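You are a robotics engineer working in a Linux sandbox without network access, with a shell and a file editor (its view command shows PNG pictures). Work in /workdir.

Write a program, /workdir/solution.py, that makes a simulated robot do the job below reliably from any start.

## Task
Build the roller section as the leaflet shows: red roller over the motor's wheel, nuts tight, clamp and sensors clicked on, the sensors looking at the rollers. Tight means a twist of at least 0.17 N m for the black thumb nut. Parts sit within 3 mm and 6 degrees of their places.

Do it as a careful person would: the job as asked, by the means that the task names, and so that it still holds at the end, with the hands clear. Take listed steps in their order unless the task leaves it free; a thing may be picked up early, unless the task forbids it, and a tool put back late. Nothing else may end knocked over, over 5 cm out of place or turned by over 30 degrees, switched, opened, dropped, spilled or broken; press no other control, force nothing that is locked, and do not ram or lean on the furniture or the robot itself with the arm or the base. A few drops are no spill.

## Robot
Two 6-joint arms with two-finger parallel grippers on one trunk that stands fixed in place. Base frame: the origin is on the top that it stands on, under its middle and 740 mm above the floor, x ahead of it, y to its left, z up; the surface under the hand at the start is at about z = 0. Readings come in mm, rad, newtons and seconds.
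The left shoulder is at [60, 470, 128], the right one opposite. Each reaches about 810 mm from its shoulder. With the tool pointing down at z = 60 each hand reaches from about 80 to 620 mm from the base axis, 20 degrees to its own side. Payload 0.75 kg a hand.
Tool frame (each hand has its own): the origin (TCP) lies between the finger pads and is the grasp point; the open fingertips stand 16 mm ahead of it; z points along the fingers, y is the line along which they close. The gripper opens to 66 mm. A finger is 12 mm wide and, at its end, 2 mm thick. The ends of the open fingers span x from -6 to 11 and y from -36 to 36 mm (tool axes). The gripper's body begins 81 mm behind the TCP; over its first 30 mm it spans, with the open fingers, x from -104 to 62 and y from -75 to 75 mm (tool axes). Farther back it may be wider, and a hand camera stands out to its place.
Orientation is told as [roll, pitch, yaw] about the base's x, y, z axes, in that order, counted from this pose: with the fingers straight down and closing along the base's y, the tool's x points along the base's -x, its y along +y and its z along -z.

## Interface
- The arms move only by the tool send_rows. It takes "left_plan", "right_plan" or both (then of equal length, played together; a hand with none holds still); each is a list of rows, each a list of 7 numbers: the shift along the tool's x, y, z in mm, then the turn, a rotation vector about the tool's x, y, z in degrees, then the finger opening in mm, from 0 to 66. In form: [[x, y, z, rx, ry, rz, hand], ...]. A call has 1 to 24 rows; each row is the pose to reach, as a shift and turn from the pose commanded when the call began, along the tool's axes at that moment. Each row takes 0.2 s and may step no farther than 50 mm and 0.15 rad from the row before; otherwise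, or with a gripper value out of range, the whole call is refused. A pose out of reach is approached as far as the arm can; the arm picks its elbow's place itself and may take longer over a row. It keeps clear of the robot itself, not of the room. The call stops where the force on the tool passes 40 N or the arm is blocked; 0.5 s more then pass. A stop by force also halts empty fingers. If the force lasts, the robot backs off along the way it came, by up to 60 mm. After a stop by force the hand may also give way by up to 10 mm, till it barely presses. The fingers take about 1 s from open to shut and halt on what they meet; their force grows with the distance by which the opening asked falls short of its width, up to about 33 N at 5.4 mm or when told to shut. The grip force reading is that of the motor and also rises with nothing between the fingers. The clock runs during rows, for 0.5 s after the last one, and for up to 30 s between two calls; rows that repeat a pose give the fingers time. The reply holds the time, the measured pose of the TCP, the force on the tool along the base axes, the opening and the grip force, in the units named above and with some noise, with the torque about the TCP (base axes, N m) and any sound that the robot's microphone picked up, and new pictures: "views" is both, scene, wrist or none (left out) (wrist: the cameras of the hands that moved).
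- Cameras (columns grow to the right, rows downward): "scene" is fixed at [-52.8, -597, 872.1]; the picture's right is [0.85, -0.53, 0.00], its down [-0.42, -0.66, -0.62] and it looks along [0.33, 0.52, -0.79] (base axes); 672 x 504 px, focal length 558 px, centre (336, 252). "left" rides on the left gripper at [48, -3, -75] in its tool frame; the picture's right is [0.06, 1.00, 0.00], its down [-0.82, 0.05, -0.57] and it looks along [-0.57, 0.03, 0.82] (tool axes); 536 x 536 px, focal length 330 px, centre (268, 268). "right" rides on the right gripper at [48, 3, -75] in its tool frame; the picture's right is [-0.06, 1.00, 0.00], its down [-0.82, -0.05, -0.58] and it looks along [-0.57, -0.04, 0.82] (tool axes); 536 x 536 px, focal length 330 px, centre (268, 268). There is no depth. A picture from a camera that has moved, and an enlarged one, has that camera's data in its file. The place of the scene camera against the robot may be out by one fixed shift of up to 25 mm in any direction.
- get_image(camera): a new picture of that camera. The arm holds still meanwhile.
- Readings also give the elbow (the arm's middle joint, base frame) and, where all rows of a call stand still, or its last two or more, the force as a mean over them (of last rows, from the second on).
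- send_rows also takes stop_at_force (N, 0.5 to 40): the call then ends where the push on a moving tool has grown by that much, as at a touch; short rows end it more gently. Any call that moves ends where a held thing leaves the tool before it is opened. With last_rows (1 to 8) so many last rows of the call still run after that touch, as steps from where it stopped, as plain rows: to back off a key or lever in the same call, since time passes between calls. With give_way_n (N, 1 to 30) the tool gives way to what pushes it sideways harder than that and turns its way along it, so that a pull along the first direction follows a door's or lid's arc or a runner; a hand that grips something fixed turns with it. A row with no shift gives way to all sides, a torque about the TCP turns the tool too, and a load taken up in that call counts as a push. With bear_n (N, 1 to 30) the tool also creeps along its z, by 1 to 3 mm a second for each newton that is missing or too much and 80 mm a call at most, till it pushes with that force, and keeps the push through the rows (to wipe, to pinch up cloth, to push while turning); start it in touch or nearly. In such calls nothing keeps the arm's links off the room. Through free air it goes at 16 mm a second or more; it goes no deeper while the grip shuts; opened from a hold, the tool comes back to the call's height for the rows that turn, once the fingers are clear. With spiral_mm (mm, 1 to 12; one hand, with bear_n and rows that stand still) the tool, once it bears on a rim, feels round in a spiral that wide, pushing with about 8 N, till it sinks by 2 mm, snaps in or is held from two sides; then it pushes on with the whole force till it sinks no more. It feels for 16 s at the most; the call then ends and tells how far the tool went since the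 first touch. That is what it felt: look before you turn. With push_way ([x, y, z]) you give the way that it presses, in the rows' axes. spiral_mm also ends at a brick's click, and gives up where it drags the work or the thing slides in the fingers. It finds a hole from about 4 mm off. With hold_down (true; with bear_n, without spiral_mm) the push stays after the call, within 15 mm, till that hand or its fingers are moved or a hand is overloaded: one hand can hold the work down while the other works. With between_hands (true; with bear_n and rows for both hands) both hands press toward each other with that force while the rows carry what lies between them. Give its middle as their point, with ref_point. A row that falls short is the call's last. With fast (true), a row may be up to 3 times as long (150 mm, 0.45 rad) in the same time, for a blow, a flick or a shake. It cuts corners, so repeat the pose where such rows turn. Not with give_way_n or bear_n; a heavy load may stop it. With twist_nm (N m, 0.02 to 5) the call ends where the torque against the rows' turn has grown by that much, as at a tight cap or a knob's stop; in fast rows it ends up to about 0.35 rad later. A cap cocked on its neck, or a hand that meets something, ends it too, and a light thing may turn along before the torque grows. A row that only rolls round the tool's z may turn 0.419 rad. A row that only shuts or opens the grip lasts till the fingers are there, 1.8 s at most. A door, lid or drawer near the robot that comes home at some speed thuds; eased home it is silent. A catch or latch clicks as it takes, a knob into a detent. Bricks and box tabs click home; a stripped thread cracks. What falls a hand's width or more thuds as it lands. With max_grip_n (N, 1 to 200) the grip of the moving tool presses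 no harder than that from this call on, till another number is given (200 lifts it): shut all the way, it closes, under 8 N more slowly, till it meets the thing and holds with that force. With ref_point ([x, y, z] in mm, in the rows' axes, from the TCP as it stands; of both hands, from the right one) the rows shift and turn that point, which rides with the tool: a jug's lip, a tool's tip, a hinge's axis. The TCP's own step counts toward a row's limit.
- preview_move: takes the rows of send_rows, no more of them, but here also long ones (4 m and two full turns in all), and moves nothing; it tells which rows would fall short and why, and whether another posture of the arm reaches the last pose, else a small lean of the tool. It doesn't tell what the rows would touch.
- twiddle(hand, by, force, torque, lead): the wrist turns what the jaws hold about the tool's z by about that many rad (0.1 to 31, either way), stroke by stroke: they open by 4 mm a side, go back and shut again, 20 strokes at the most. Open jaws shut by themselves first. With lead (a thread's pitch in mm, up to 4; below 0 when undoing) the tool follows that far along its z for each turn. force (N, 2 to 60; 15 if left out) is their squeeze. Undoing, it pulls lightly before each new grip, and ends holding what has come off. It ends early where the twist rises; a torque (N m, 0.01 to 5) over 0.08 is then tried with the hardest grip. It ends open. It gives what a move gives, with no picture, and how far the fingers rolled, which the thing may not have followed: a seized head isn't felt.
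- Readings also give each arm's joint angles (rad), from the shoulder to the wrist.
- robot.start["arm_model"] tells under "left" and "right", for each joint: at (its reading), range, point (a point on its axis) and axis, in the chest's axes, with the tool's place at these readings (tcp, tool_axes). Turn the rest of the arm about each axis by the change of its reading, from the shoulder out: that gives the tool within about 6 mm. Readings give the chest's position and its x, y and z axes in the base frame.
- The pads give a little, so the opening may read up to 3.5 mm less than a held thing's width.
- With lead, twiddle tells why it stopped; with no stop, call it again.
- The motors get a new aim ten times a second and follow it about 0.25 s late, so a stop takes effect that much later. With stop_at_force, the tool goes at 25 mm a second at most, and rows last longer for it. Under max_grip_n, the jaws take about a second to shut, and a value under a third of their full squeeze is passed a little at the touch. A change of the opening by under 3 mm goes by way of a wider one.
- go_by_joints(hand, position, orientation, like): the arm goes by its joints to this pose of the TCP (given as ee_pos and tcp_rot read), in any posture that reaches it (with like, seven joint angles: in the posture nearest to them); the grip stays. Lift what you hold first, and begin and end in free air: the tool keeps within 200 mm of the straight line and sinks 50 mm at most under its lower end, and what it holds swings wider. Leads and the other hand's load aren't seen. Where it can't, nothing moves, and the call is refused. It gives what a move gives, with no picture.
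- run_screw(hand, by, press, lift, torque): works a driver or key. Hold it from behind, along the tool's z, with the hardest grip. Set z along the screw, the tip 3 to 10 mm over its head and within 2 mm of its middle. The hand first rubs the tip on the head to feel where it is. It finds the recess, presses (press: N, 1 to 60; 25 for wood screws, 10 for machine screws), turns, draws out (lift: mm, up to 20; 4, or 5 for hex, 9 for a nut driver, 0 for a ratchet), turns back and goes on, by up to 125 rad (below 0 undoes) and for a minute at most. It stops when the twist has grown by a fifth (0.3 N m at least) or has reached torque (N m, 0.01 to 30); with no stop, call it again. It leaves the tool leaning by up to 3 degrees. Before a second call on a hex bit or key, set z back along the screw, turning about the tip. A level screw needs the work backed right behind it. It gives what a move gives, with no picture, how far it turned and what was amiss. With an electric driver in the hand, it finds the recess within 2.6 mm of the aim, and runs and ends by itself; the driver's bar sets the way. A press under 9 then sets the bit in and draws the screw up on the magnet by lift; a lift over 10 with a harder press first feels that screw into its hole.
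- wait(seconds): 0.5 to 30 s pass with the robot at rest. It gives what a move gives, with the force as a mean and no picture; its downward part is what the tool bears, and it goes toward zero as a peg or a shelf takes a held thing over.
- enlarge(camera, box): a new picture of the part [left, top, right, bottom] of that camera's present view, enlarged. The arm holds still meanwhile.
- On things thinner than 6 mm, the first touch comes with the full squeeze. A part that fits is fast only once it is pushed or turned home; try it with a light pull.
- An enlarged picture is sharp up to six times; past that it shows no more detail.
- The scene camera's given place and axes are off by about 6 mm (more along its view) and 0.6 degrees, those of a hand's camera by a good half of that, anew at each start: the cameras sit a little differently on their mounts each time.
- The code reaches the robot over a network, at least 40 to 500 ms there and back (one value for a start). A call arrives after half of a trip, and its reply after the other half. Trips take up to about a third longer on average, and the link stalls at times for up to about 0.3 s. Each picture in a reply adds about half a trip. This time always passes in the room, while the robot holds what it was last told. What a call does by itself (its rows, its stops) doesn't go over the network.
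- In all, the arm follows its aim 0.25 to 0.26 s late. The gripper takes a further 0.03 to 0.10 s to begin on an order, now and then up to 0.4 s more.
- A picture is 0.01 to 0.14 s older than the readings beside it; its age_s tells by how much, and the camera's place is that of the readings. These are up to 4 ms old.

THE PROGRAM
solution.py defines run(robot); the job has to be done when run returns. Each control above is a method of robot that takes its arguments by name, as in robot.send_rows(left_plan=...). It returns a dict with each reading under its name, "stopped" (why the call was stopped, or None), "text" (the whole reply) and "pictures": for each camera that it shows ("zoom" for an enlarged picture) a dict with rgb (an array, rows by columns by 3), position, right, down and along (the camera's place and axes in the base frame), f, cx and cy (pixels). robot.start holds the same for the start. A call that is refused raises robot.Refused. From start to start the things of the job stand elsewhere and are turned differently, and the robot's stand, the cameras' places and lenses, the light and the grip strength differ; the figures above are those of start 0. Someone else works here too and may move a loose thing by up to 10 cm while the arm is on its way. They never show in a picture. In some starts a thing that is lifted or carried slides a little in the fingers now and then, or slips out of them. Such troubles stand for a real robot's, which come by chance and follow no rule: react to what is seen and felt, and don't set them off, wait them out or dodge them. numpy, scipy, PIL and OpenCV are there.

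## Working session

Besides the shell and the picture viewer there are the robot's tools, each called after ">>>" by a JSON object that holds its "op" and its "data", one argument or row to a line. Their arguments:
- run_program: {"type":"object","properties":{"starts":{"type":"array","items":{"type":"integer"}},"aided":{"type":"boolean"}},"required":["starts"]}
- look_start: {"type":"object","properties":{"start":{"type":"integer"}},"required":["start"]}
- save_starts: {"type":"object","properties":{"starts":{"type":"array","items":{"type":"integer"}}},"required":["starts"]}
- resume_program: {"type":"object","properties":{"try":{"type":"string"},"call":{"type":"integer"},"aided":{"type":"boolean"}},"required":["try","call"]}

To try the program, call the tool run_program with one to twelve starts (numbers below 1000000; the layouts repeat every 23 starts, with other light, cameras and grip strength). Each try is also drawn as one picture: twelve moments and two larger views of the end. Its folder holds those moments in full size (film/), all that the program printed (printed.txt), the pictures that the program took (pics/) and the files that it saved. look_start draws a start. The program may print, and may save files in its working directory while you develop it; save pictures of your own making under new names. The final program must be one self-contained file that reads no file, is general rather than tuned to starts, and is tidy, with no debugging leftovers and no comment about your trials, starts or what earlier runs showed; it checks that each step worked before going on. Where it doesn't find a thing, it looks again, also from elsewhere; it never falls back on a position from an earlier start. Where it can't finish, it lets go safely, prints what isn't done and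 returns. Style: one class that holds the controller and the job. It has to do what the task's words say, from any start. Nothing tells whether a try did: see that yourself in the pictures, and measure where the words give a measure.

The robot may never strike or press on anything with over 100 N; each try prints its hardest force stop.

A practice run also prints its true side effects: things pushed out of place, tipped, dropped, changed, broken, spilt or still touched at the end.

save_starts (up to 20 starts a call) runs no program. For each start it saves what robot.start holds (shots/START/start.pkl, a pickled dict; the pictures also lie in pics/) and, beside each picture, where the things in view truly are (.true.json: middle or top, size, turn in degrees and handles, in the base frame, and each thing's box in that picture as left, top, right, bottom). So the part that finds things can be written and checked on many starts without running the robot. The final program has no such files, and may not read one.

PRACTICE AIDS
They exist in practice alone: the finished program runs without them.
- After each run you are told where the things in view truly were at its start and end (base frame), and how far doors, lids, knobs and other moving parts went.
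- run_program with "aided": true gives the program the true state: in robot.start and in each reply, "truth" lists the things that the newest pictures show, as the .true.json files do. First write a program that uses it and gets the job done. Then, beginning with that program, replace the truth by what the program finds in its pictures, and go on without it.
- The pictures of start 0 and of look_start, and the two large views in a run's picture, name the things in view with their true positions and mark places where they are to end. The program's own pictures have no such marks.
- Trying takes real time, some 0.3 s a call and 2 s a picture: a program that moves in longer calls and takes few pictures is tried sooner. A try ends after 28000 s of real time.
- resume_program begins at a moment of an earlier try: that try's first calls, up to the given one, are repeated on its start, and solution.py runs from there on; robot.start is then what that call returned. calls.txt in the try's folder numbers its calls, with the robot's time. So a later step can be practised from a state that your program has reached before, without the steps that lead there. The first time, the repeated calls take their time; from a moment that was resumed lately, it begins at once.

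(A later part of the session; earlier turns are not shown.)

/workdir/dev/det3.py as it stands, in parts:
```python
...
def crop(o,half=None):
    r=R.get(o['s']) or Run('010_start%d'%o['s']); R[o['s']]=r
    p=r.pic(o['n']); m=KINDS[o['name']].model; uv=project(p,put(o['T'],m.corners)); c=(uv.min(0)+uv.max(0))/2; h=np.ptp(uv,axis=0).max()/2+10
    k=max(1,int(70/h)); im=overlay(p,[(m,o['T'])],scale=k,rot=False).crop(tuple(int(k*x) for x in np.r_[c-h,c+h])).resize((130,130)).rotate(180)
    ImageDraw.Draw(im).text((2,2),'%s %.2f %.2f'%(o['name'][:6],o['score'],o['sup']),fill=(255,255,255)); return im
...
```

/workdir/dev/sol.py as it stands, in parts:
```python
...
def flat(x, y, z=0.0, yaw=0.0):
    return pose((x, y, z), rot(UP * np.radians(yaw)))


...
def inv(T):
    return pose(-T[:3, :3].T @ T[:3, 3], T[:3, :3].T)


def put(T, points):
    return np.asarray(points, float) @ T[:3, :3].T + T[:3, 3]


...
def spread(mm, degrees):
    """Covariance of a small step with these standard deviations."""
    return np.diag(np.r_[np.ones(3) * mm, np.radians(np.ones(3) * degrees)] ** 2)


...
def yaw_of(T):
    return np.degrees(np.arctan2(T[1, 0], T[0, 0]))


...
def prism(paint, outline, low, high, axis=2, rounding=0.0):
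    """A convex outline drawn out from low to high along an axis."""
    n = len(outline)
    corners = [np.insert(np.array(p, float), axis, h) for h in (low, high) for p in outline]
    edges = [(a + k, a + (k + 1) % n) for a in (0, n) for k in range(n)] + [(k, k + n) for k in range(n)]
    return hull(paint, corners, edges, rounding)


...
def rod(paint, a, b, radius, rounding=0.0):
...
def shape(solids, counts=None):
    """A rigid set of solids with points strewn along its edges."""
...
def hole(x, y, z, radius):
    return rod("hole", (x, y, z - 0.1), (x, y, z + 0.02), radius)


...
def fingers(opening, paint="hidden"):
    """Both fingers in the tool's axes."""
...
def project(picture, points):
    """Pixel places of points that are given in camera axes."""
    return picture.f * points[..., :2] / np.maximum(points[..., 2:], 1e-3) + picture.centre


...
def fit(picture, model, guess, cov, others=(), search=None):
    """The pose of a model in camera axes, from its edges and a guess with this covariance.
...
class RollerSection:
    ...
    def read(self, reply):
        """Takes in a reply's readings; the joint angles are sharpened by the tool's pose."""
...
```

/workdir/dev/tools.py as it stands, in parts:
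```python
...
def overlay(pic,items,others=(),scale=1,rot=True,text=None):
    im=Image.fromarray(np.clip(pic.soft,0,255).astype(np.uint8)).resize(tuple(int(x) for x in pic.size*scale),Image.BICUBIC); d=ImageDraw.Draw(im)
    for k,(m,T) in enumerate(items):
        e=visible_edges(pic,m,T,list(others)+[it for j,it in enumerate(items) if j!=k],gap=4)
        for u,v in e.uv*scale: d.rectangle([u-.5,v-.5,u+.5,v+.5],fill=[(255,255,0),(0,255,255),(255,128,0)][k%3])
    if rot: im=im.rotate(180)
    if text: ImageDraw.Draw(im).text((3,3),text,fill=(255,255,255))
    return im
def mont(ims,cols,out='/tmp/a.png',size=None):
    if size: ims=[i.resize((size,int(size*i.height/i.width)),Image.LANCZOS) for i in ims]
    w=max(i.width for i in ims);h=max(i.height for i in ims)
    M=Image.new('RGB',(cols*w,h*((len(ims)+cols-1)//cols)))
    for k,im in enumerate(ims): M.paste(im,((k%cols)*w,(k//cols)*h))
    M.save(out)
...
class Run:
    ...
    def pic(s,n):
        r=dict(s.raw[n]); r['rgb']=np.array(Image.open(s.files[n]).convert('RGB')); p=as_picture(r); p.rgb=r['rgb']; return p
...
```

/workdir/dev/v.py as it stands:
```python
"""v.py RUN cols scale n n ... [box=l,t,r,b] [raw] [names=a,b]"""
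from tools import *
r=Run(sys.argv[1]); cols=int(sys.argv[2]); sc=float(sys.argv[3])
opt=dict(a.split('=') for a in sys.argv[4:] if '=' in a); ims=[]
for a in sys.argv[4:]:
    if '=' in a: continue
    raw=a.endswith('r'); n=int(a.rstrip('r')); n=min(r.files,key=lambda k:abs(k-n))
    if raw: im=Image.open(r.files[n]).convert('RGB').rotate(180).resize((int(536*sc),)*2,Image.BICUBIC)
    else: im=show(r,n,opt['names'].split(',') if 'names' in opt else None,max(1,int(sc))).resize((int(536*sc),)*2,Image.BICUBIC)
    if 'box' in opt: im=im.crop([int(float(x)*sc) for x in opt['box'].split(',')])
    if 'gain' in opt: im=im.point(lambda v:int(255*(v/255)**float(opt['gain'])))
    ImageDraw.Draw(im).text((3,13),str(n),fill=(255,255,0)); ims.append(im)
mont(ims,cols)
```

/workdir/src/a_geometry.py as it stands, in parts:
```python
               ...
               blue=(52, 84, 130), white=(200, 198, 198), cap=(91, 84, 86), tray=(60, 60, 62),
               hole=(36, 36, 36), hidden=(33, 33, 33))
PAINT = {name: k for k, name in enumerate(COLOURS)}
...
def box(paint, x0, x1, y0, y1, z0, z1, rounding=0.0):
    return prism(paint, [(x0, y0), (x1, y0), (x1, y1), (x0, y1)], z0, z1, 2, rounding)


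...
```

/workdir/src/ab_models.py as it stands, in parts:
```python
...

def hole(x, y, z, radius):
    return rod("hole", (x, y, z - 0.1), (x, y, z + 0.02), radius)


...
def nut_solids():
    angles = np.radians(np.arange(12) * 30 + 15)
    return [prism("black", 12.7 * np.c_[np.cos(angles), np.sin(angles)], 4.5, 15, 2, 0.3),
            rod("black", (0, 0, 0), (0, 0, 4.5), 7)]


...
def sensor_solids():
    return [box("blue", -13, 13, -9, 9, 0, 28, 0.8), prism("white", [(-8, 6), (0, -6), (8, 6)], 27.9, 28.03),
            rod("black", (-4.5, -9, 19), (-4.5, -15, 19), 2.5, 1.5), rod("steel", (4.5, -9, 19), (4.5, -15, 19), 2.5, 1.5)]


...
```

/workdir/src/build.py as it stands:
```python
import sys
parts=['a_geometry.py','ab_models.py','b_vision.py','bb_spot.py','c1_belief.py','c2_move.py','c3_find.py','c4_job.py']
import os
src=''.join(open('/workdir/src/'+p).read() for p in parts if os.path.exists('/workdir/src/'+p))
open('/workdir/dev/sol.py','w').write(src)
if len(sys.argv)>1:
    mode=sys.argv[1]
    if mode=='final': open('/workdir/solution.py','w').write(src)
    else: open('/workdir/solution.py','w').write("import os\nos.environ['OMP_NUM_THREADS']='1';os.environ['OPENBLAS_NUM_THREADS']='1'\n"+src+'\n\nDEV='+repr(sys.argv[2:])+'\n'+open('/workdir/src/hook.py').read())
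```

```bash
cd /workdir/dev; python v.py 014_start2 3 2 872 874 876 872r 874r 876r box=140,170,400,430 names=sensor; cp /tmp/a.png /tmp/b.png; python v.py 014_start4 3 2 899 903 911 899r 903r 911r box=140,170,400,430 names=sensor
```

```text
(no output)
```

View /tmp/b.png

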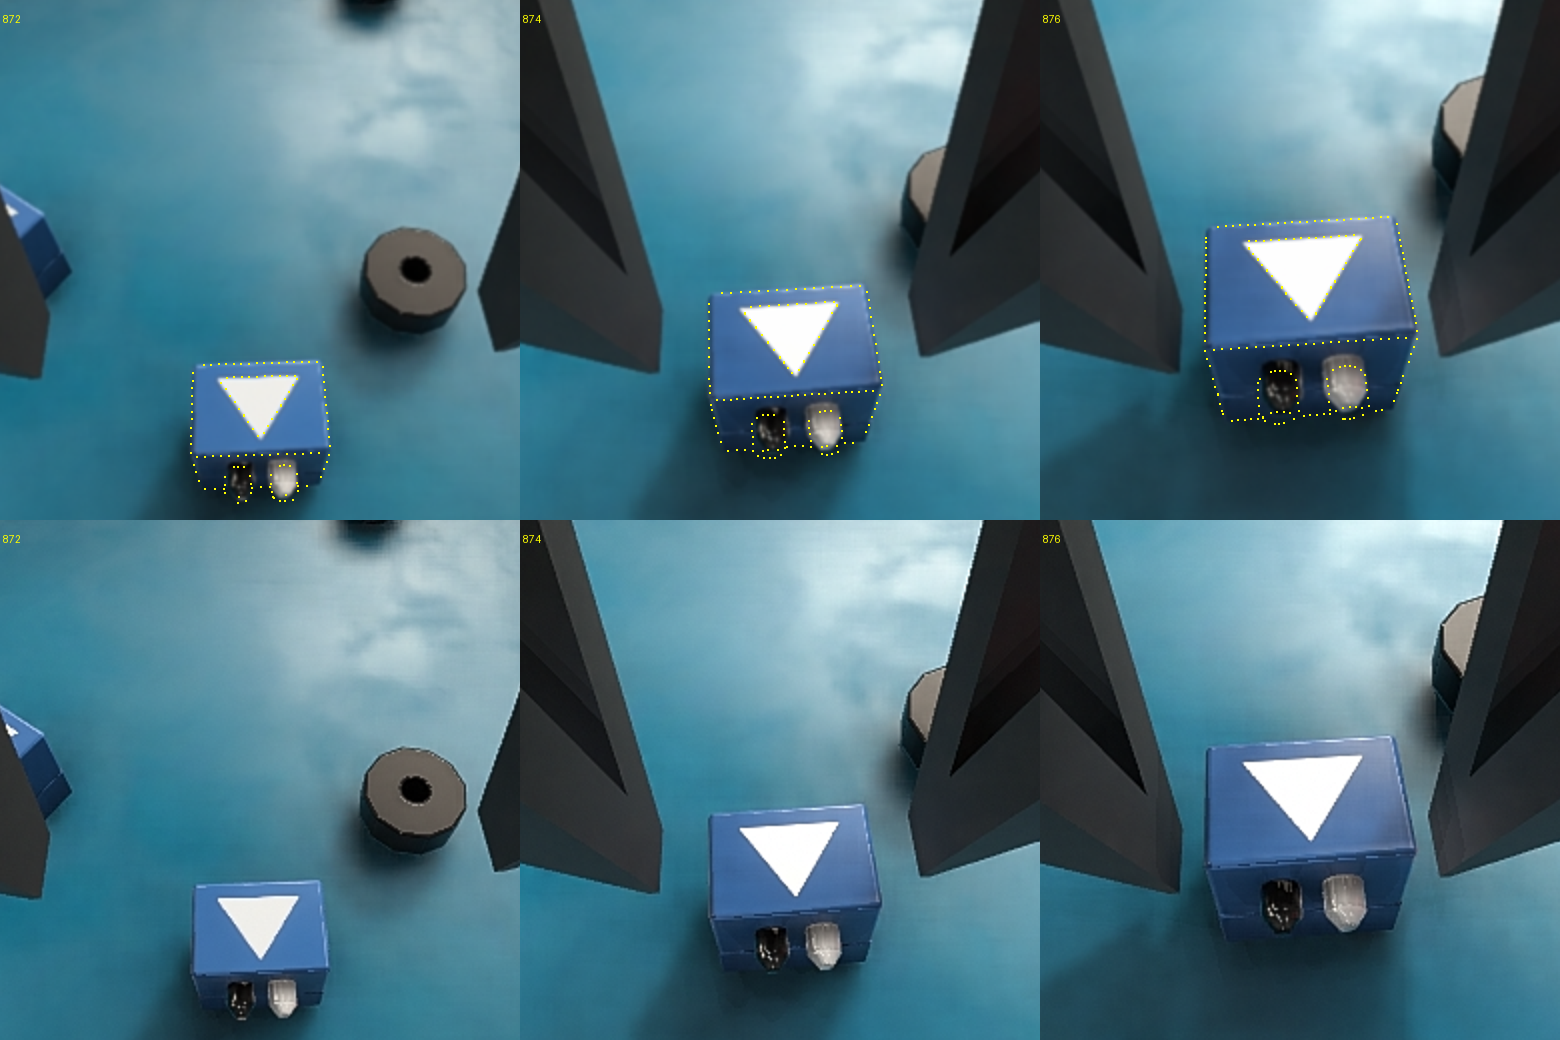

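View /tmp/a.png

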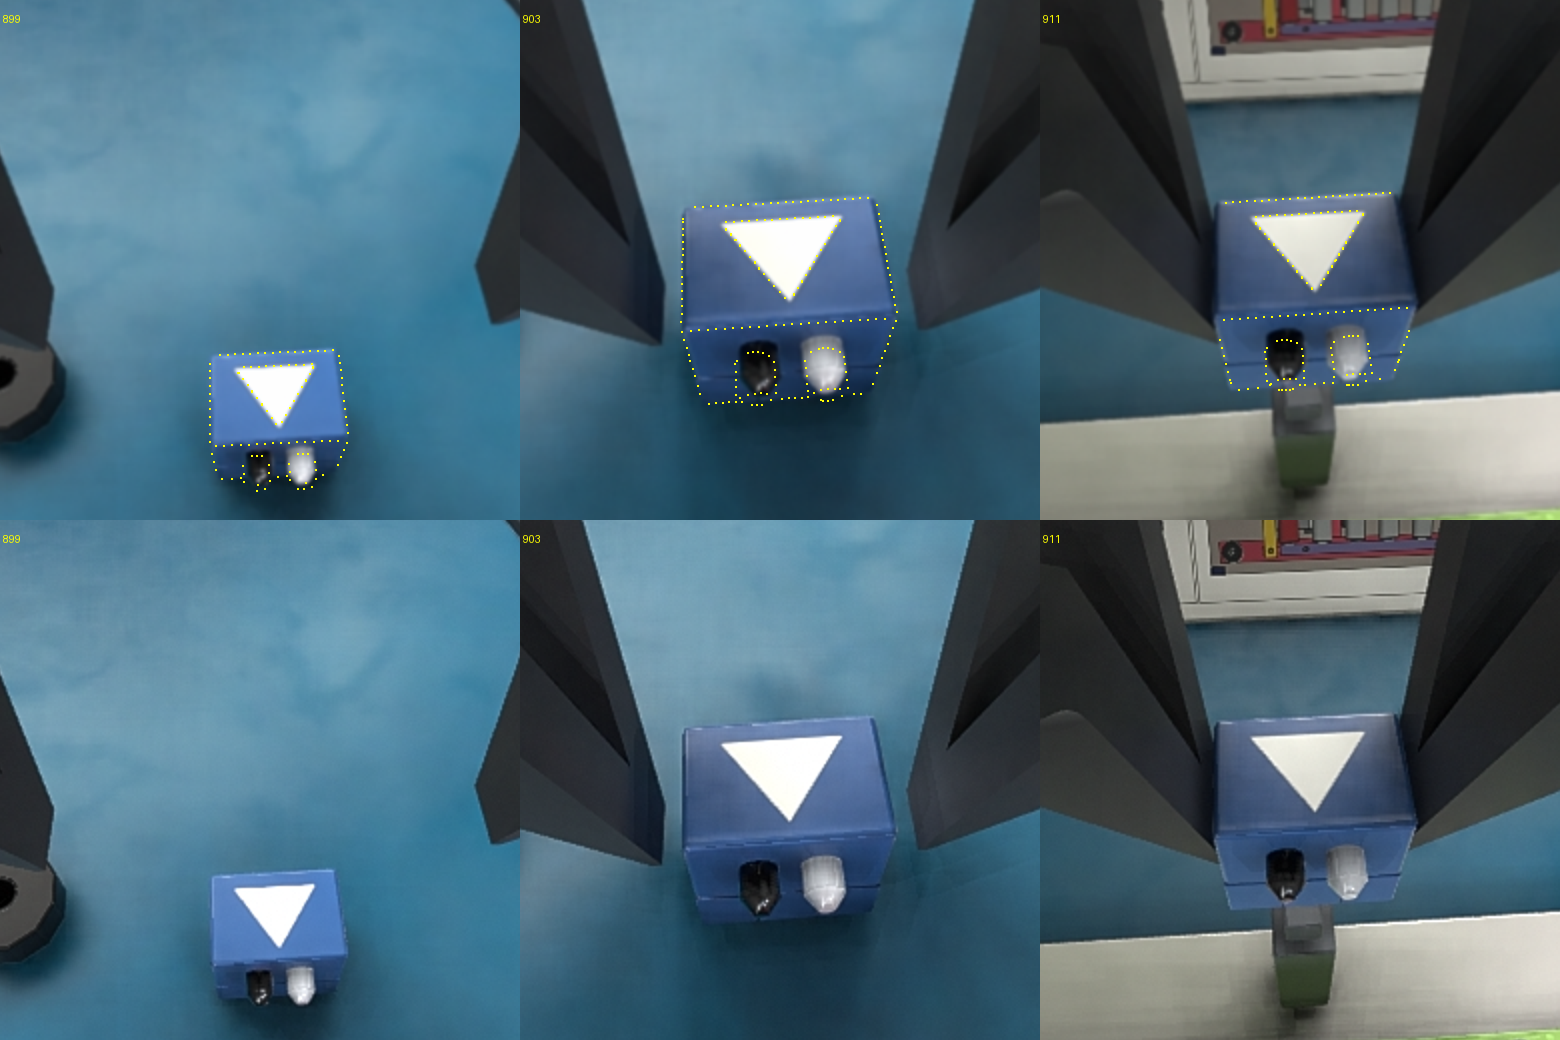

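```bash
cd /workdir/dev; cat > t31.py <<'EOF'
from tools import *
import itertools as it
def nut(R,H,B,hr):
    angles = np.radians(np.arange(12) * 30 + 15)
    return shape([prism("black", R * np.c_[np.cos(angles), np.sin(angles)], B, H, 2, 0.3), rod("black", (0, 0, 0), (0, 0, B), 7)]+([hole(0,0,H,hr)] if hr else []))
data=[]
for name in ('016_start2','014_start0','014_start4','014_start2','015_start2'):
    r=Run(name); seen=set()
    for m in r.meas:
        W=m['camera']@m['T']
        if m['name']=='nut' and m['taken'] and abs(W[2,3])<2 and m['T'][2,3]<175 and m['n'][0] not in seen and m['count']>22:
            seen.add(m['n'][0]); data.append((r.pic(m['n'][0]),m,name))
print(len(data))
for R,H,B,hr in [(12.7,15,4.5,0),(12.5,15,4.5,0),(12.3,15,4.5,0),(12.5,16,4.5,0),(12.3,16,4.5,0),(12.5,16,6,0),(12.5,16,3,0),(12.5,15,3,0),(12.5,14,3,0),(12.5,15,4.5,3.0),(12.5,15,4.5,3.4),(12.5,15,4.5,3.8)]:
    M=nut(R,H,B,hr); out=[]
    for p,m,name in data:
        W=m['camera']@m['T']; W=flat(W[0,3],W[1,3],0,yaw_of(W)); T=inv(m['camera'])@W
        f=fit(p,M,T,spread((2,2,2),(0.1,0.1,4)),[(fingers(round(m['width']*2)/2),inv(m['mount']))])
        out.append((f.support,f.swell,(m['camera']@f.T)[2,3]))
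    out=np.array(out); print(R,H,B,hr,out.mean(0),out.std(0))
M=nut(12.5,15,4.5,3.4); ims=[]
for p,m,name in data[:12]:
    f=fit(p,M,m['T'],spread((2,2,2),(0.1,0.1,4)),[(fingers(round(m['width']*2)/2),inv(m['mount']))])
    c=project(p,put(f.T,(0,0,8)))*4
    im=overlay(p,[(M,f.T)],[(fingers(round(m['width']*2)/2),inv(m['mount']))],4,rot=False).crop((c[0]-190,c[1]-190,c[0]+190,c[1]+190)).rotate(180)
    ims.append(im.point(lambda v:int(255*(v/255)**0.7)))
mont(ims,4)
EOF
python t31.py
```

```text
22
12.7 15 4.5 0 [ 0.88  0.46 -3.07] [0.03 0.75 0.91]
12.5 15 4.5 0 [ 0.88  0.79 -2.05] [0.03 0.44 1.01]
12.3 15 4.5 0 [ 0.88  0.9  -0.71] [0.03 0.33 0.97]
12.5 16 4.5 0 [ 0.88 -0.13 -2.63] [0.04 0.38 0.94]
12.3 16 4.5 0 [ 0.88 -0.06 -1.27] [0.04 0.34 0.91]
12.5 16 6 0 [ 0.88  0.32 -2.17] [0.03 1.23 1.12]
12.5 16 3 0 [ 0.82 -1.03 -2.43] [0.08 0.7  0.92]
12.5 15 3 0 [ 0.87 -0.42 -1.64] [0.04 0.39 0.98]
12.5 14 3 0 [ 0.88  0.53 -1.1 ] [0.03 0.33 1.01]
12.5 15 4.5 3.0 [ 0.86 -0.27 -0.76] [0.03 1.14 1.03]
12.5 15 4.5 3.4 [ 0.88  0.46 -1.73] [0.03 0.35 1.17]
12.5 15 4.5 3.8 [ 0.87  1.19 -2.54] [0.03 0.44 0.99]
```

View /tmp/a.png

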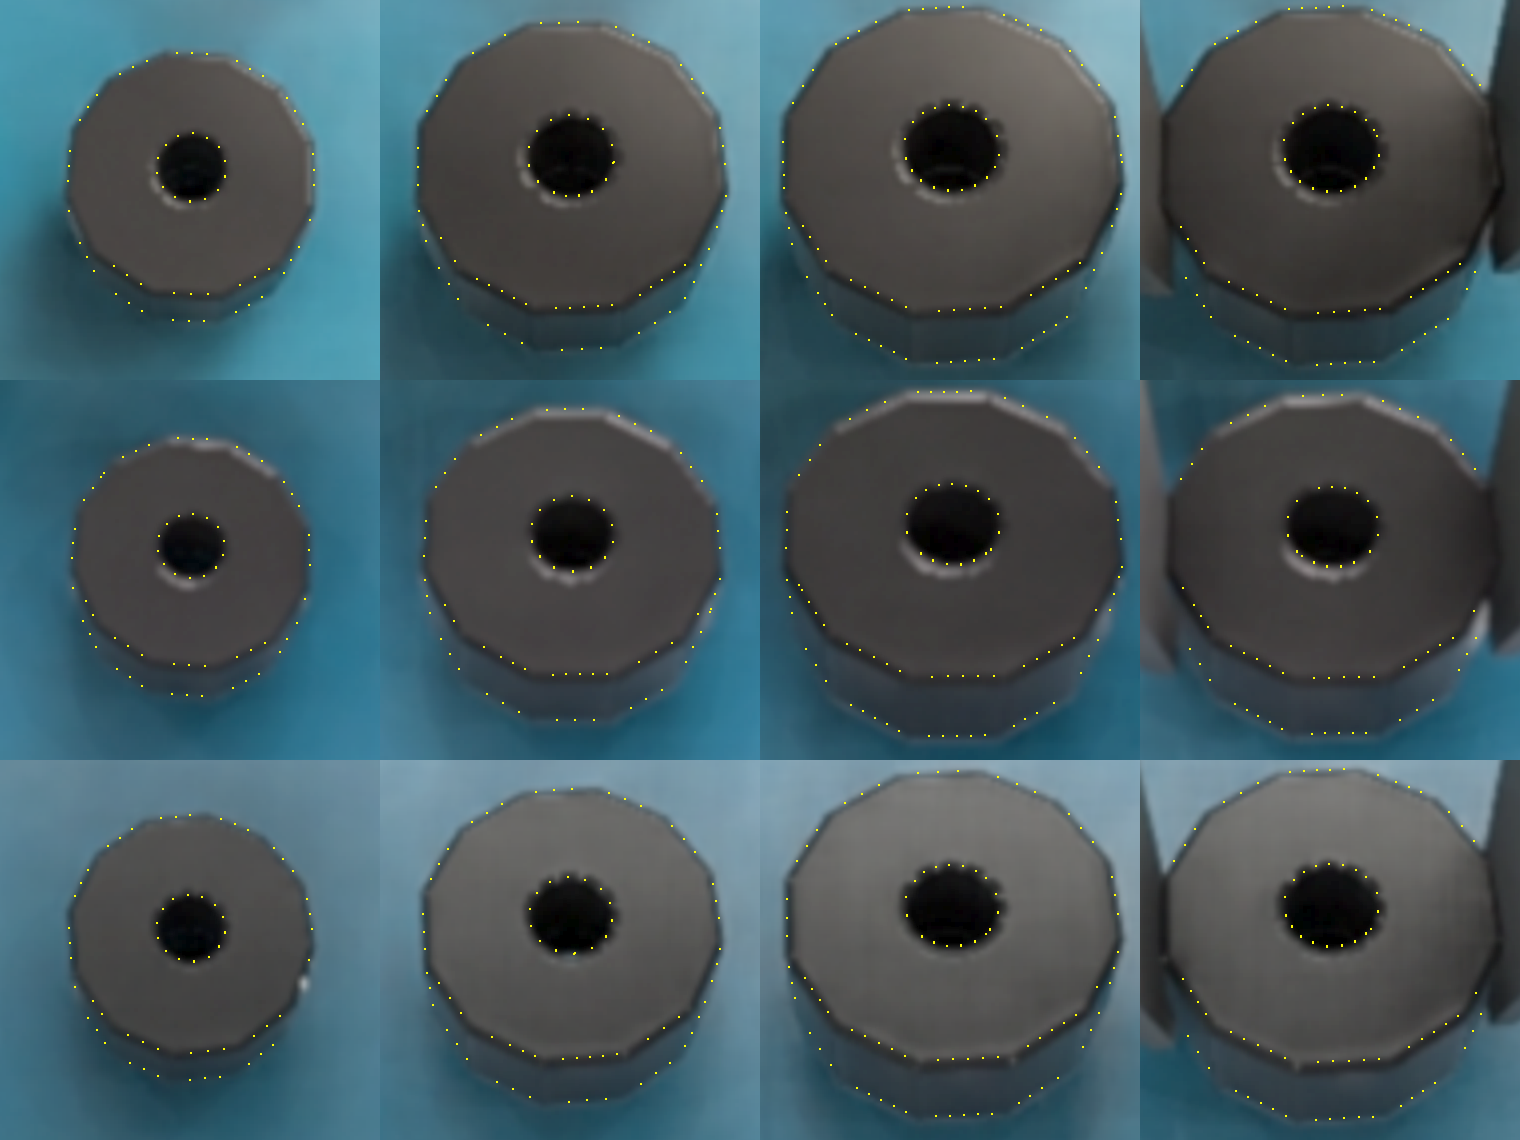

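```bash
cd /workdir/src; python - <<'EOF'
import re
p='a_geometry.py'; s=open(p).read()
s=s.replace("hole=(36, 36, 36), hidden=(33, 33, 33))","hole=(36, 36, 36), bore=(14, 14, 14), hidden=(33, 33, 33))")
open(p,'w').write(s)
p='ab_models.py'; s=open(p).read()
s=s.replace('''def hole(x, y, z, radius):
    return rod("hole", (x, y, z - 0.1), (x, y, z + 0.02), radius)''','''def hole(x, y, z, radius, paint="hole"):
    return rod(paint, (x, y, z - 0.1), (x, y, z + 0.02), radius)''')
s=s.replace('''12.7 * np.c_[np.cos(angles), np.sin(angles)], 4.5, 15, 2, 0.3),
            rod("black", (0, 0, 0), (0, 0, 4.5), 7)]''','''12.4 * np.c_[np.cos(angles), np.sin(angles)], 4, 15, 2, 0.6),
            rod("black", (0, 0, 0), (0, 0, 4), 7), hole(0, 0, 15, 3.4, "bore")]''')
s=s.replace('''rod("black", (-4.5, -9, 19), (-4.5, -15, 19), 2.5, 1.5), rod("steel", (4.5, -9, 19), (4.5, -15, 19), 2.5, 1.5)]''',
'''rod("black", (-4.3, -9, 22), (-4.3, -14.5, 22), 2.5, 2.0), rod("steel", (4.3, -9, 22), (4.3, -14.5, 22), 2.5, 2.0)]''')
open(p,'w').write(s)
EOF
python build.py; cd ../dev; cat > t32.py <<'EOF'
from tools import *
def collect(kind,runs,cond):
    data=[]
    for name in runs:
        r=Run(name); seen=set()
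        for m in r.meas:
            W=m['camera']@m['T']
            if m['name']==kind and m['taken'] and cond(W,m) and m['n'][0] not in seen:
                seen.add(m['n'][0]); data.append((r.pic(m['n'][0]),m,name))
    return data
def score(M,data):
    out=[]
    for p,m,name in data:
        W=m['camera']@m['T']; W=flat(W[0,3],W[1,3],0,yaw_of(W)); T=inv(m['camera'])@W
        f=fit(p,M,T,spread((2,2,2),(0.1,0.1,4)),[(fingers(round(m['width']*2)/2),inv(m['mount']))])
        out.append((f.support,f.swell,(m['camera']@f.T)[2,3]))
    out=np.array(out); return out.mean(0),out.std(0)
if __name__=='__main__':
  data=collect('nut',('016_start2','014_start0','014_start4','014_start2','015_start2'),lambda W,m:abs(W[2,3])<2 and m['T'][2,3]<175 and m['count']>22)
  def nut(R,H,B,hr,ro):
    angles = np.radians(np.arange(12) * 30 + 15)
    return shape([prism("black", R * np.c_[np.cos(angles), np.sin(angles)], B, H, 2, ro), rod("black", (0, 0, 0), (0, 0, B), 7)]+([hole(0,0,H,hr,'bore')] if hr else []))
  for a in [(12.4,15,4,3.4,.6),(12.4,15,4,3.6,.6),(12.4,15,4,3.2,.6),(12.2,15,4,3.4,.6),(12.4,15,4,3.4,1.0),(12.4,16,5,3.4,.6),(12.3,15,4,3.4,.3)]: print(a,*score(nut(*a),data))
  data=collect('sensor',('014_start0','014_start4','014_start2'),lambda W,m:abs(W[2,3])<2 and m['T'][2,3]<190 and m['count']>70)
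  print(len(data))
  def sensor(z,y,x,ro,tri=8,ty=6,H=28):
    return shape([box("blue", -13, 13, -9, 9, 0, H, 0.8), prism("white", [(-tri, ty), (0, -ty), (tri, ty)], H-.1, H+.03),
            rod("black", (-x, -9, z), (-x, -y, z), 2.5, ro), rod("steel", (x, -9, z), (x, -y, z), 2.5, ro)])
  for a in [(19,15,4.5,1.5),(22,14.5,4.3,2),(22,15.5,4.3,2),(21,15,4.3,2),(23,15.5,4.3,2),(22,15,4,2),(22,15,4.5,2),(22,15,4.3,1),(22,15,4.3,2,8.3,6.2)]: print(a,*score(sensor(*a),data))
EOF
python t32.py
```

```text
(12.4, 15, 4, 3.4, 0.6) [ 0.91  0.55 -0.84] [0.04 0.17 1.05]
(12.4, 15, 4, 3.6, 0.6) [ 0.91  1.1  -1.45] [0.02 0.25 1.05]
(12.4, 15, 4, 3.2, 0.6) [ 0.85  0.05 -0.26] [0.08 0.28 1.06]
(12.2, 15, 4, 3.4, 0.6) [0.91 0.87 0.32] [0.03 0.17 0.98]
(12.4, 15, 4, 3.4, 1.0) [ 0.9   0.69 -0.26] [0.04 0.18 1.03]
(12.4, 16, 5, 3.4, 0.6) [ 0.91  0.44 -1.71] [0.04 0.18 1.03]
(12.3, 15, 4, 3.4, 0.3) [ 0.91  0.57 -0.69] [0.03 0.18 1.04]
17
(19, 15, 4.5, 1.5) [ 0.67 -0.24 -0.67] [0.03 0.97 0.88]
(22, 14.5, 4.3, 2) [ 0.75  0.11 -1.01] [0.03 0.77 0.8 ]
(22, 15.5, 4.3, 2) [ 0.74  0.05 -1.1 ] [0.03 0.74 0.9 ]
(21, 15, 4.3, 2) [ 0.74  0.22 -1.25] [0.04 0.72 0.97]
(23, 15.5, 4.3, 2) [ 0.76 -0.02 -0.99] [0.03 0.8  0.71]
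(22, 15, 4, 2) [ 0.78  0.02 -0.96] [0.04 0.8  0.81]
(22, 15, 4.5, 2) [ 0.74  0.13 -1.1 ] [0.04 0.74 0.91]
(22, 15, 4.3, 1) [ 0.77  0.2  -1.2 ] [0.03 0.82 0.76]
(22, 15, 4.3, 2, 8.3, 6.2) [ 0.79  0.7  -2.13] [0.04 0.9  0.83]
```

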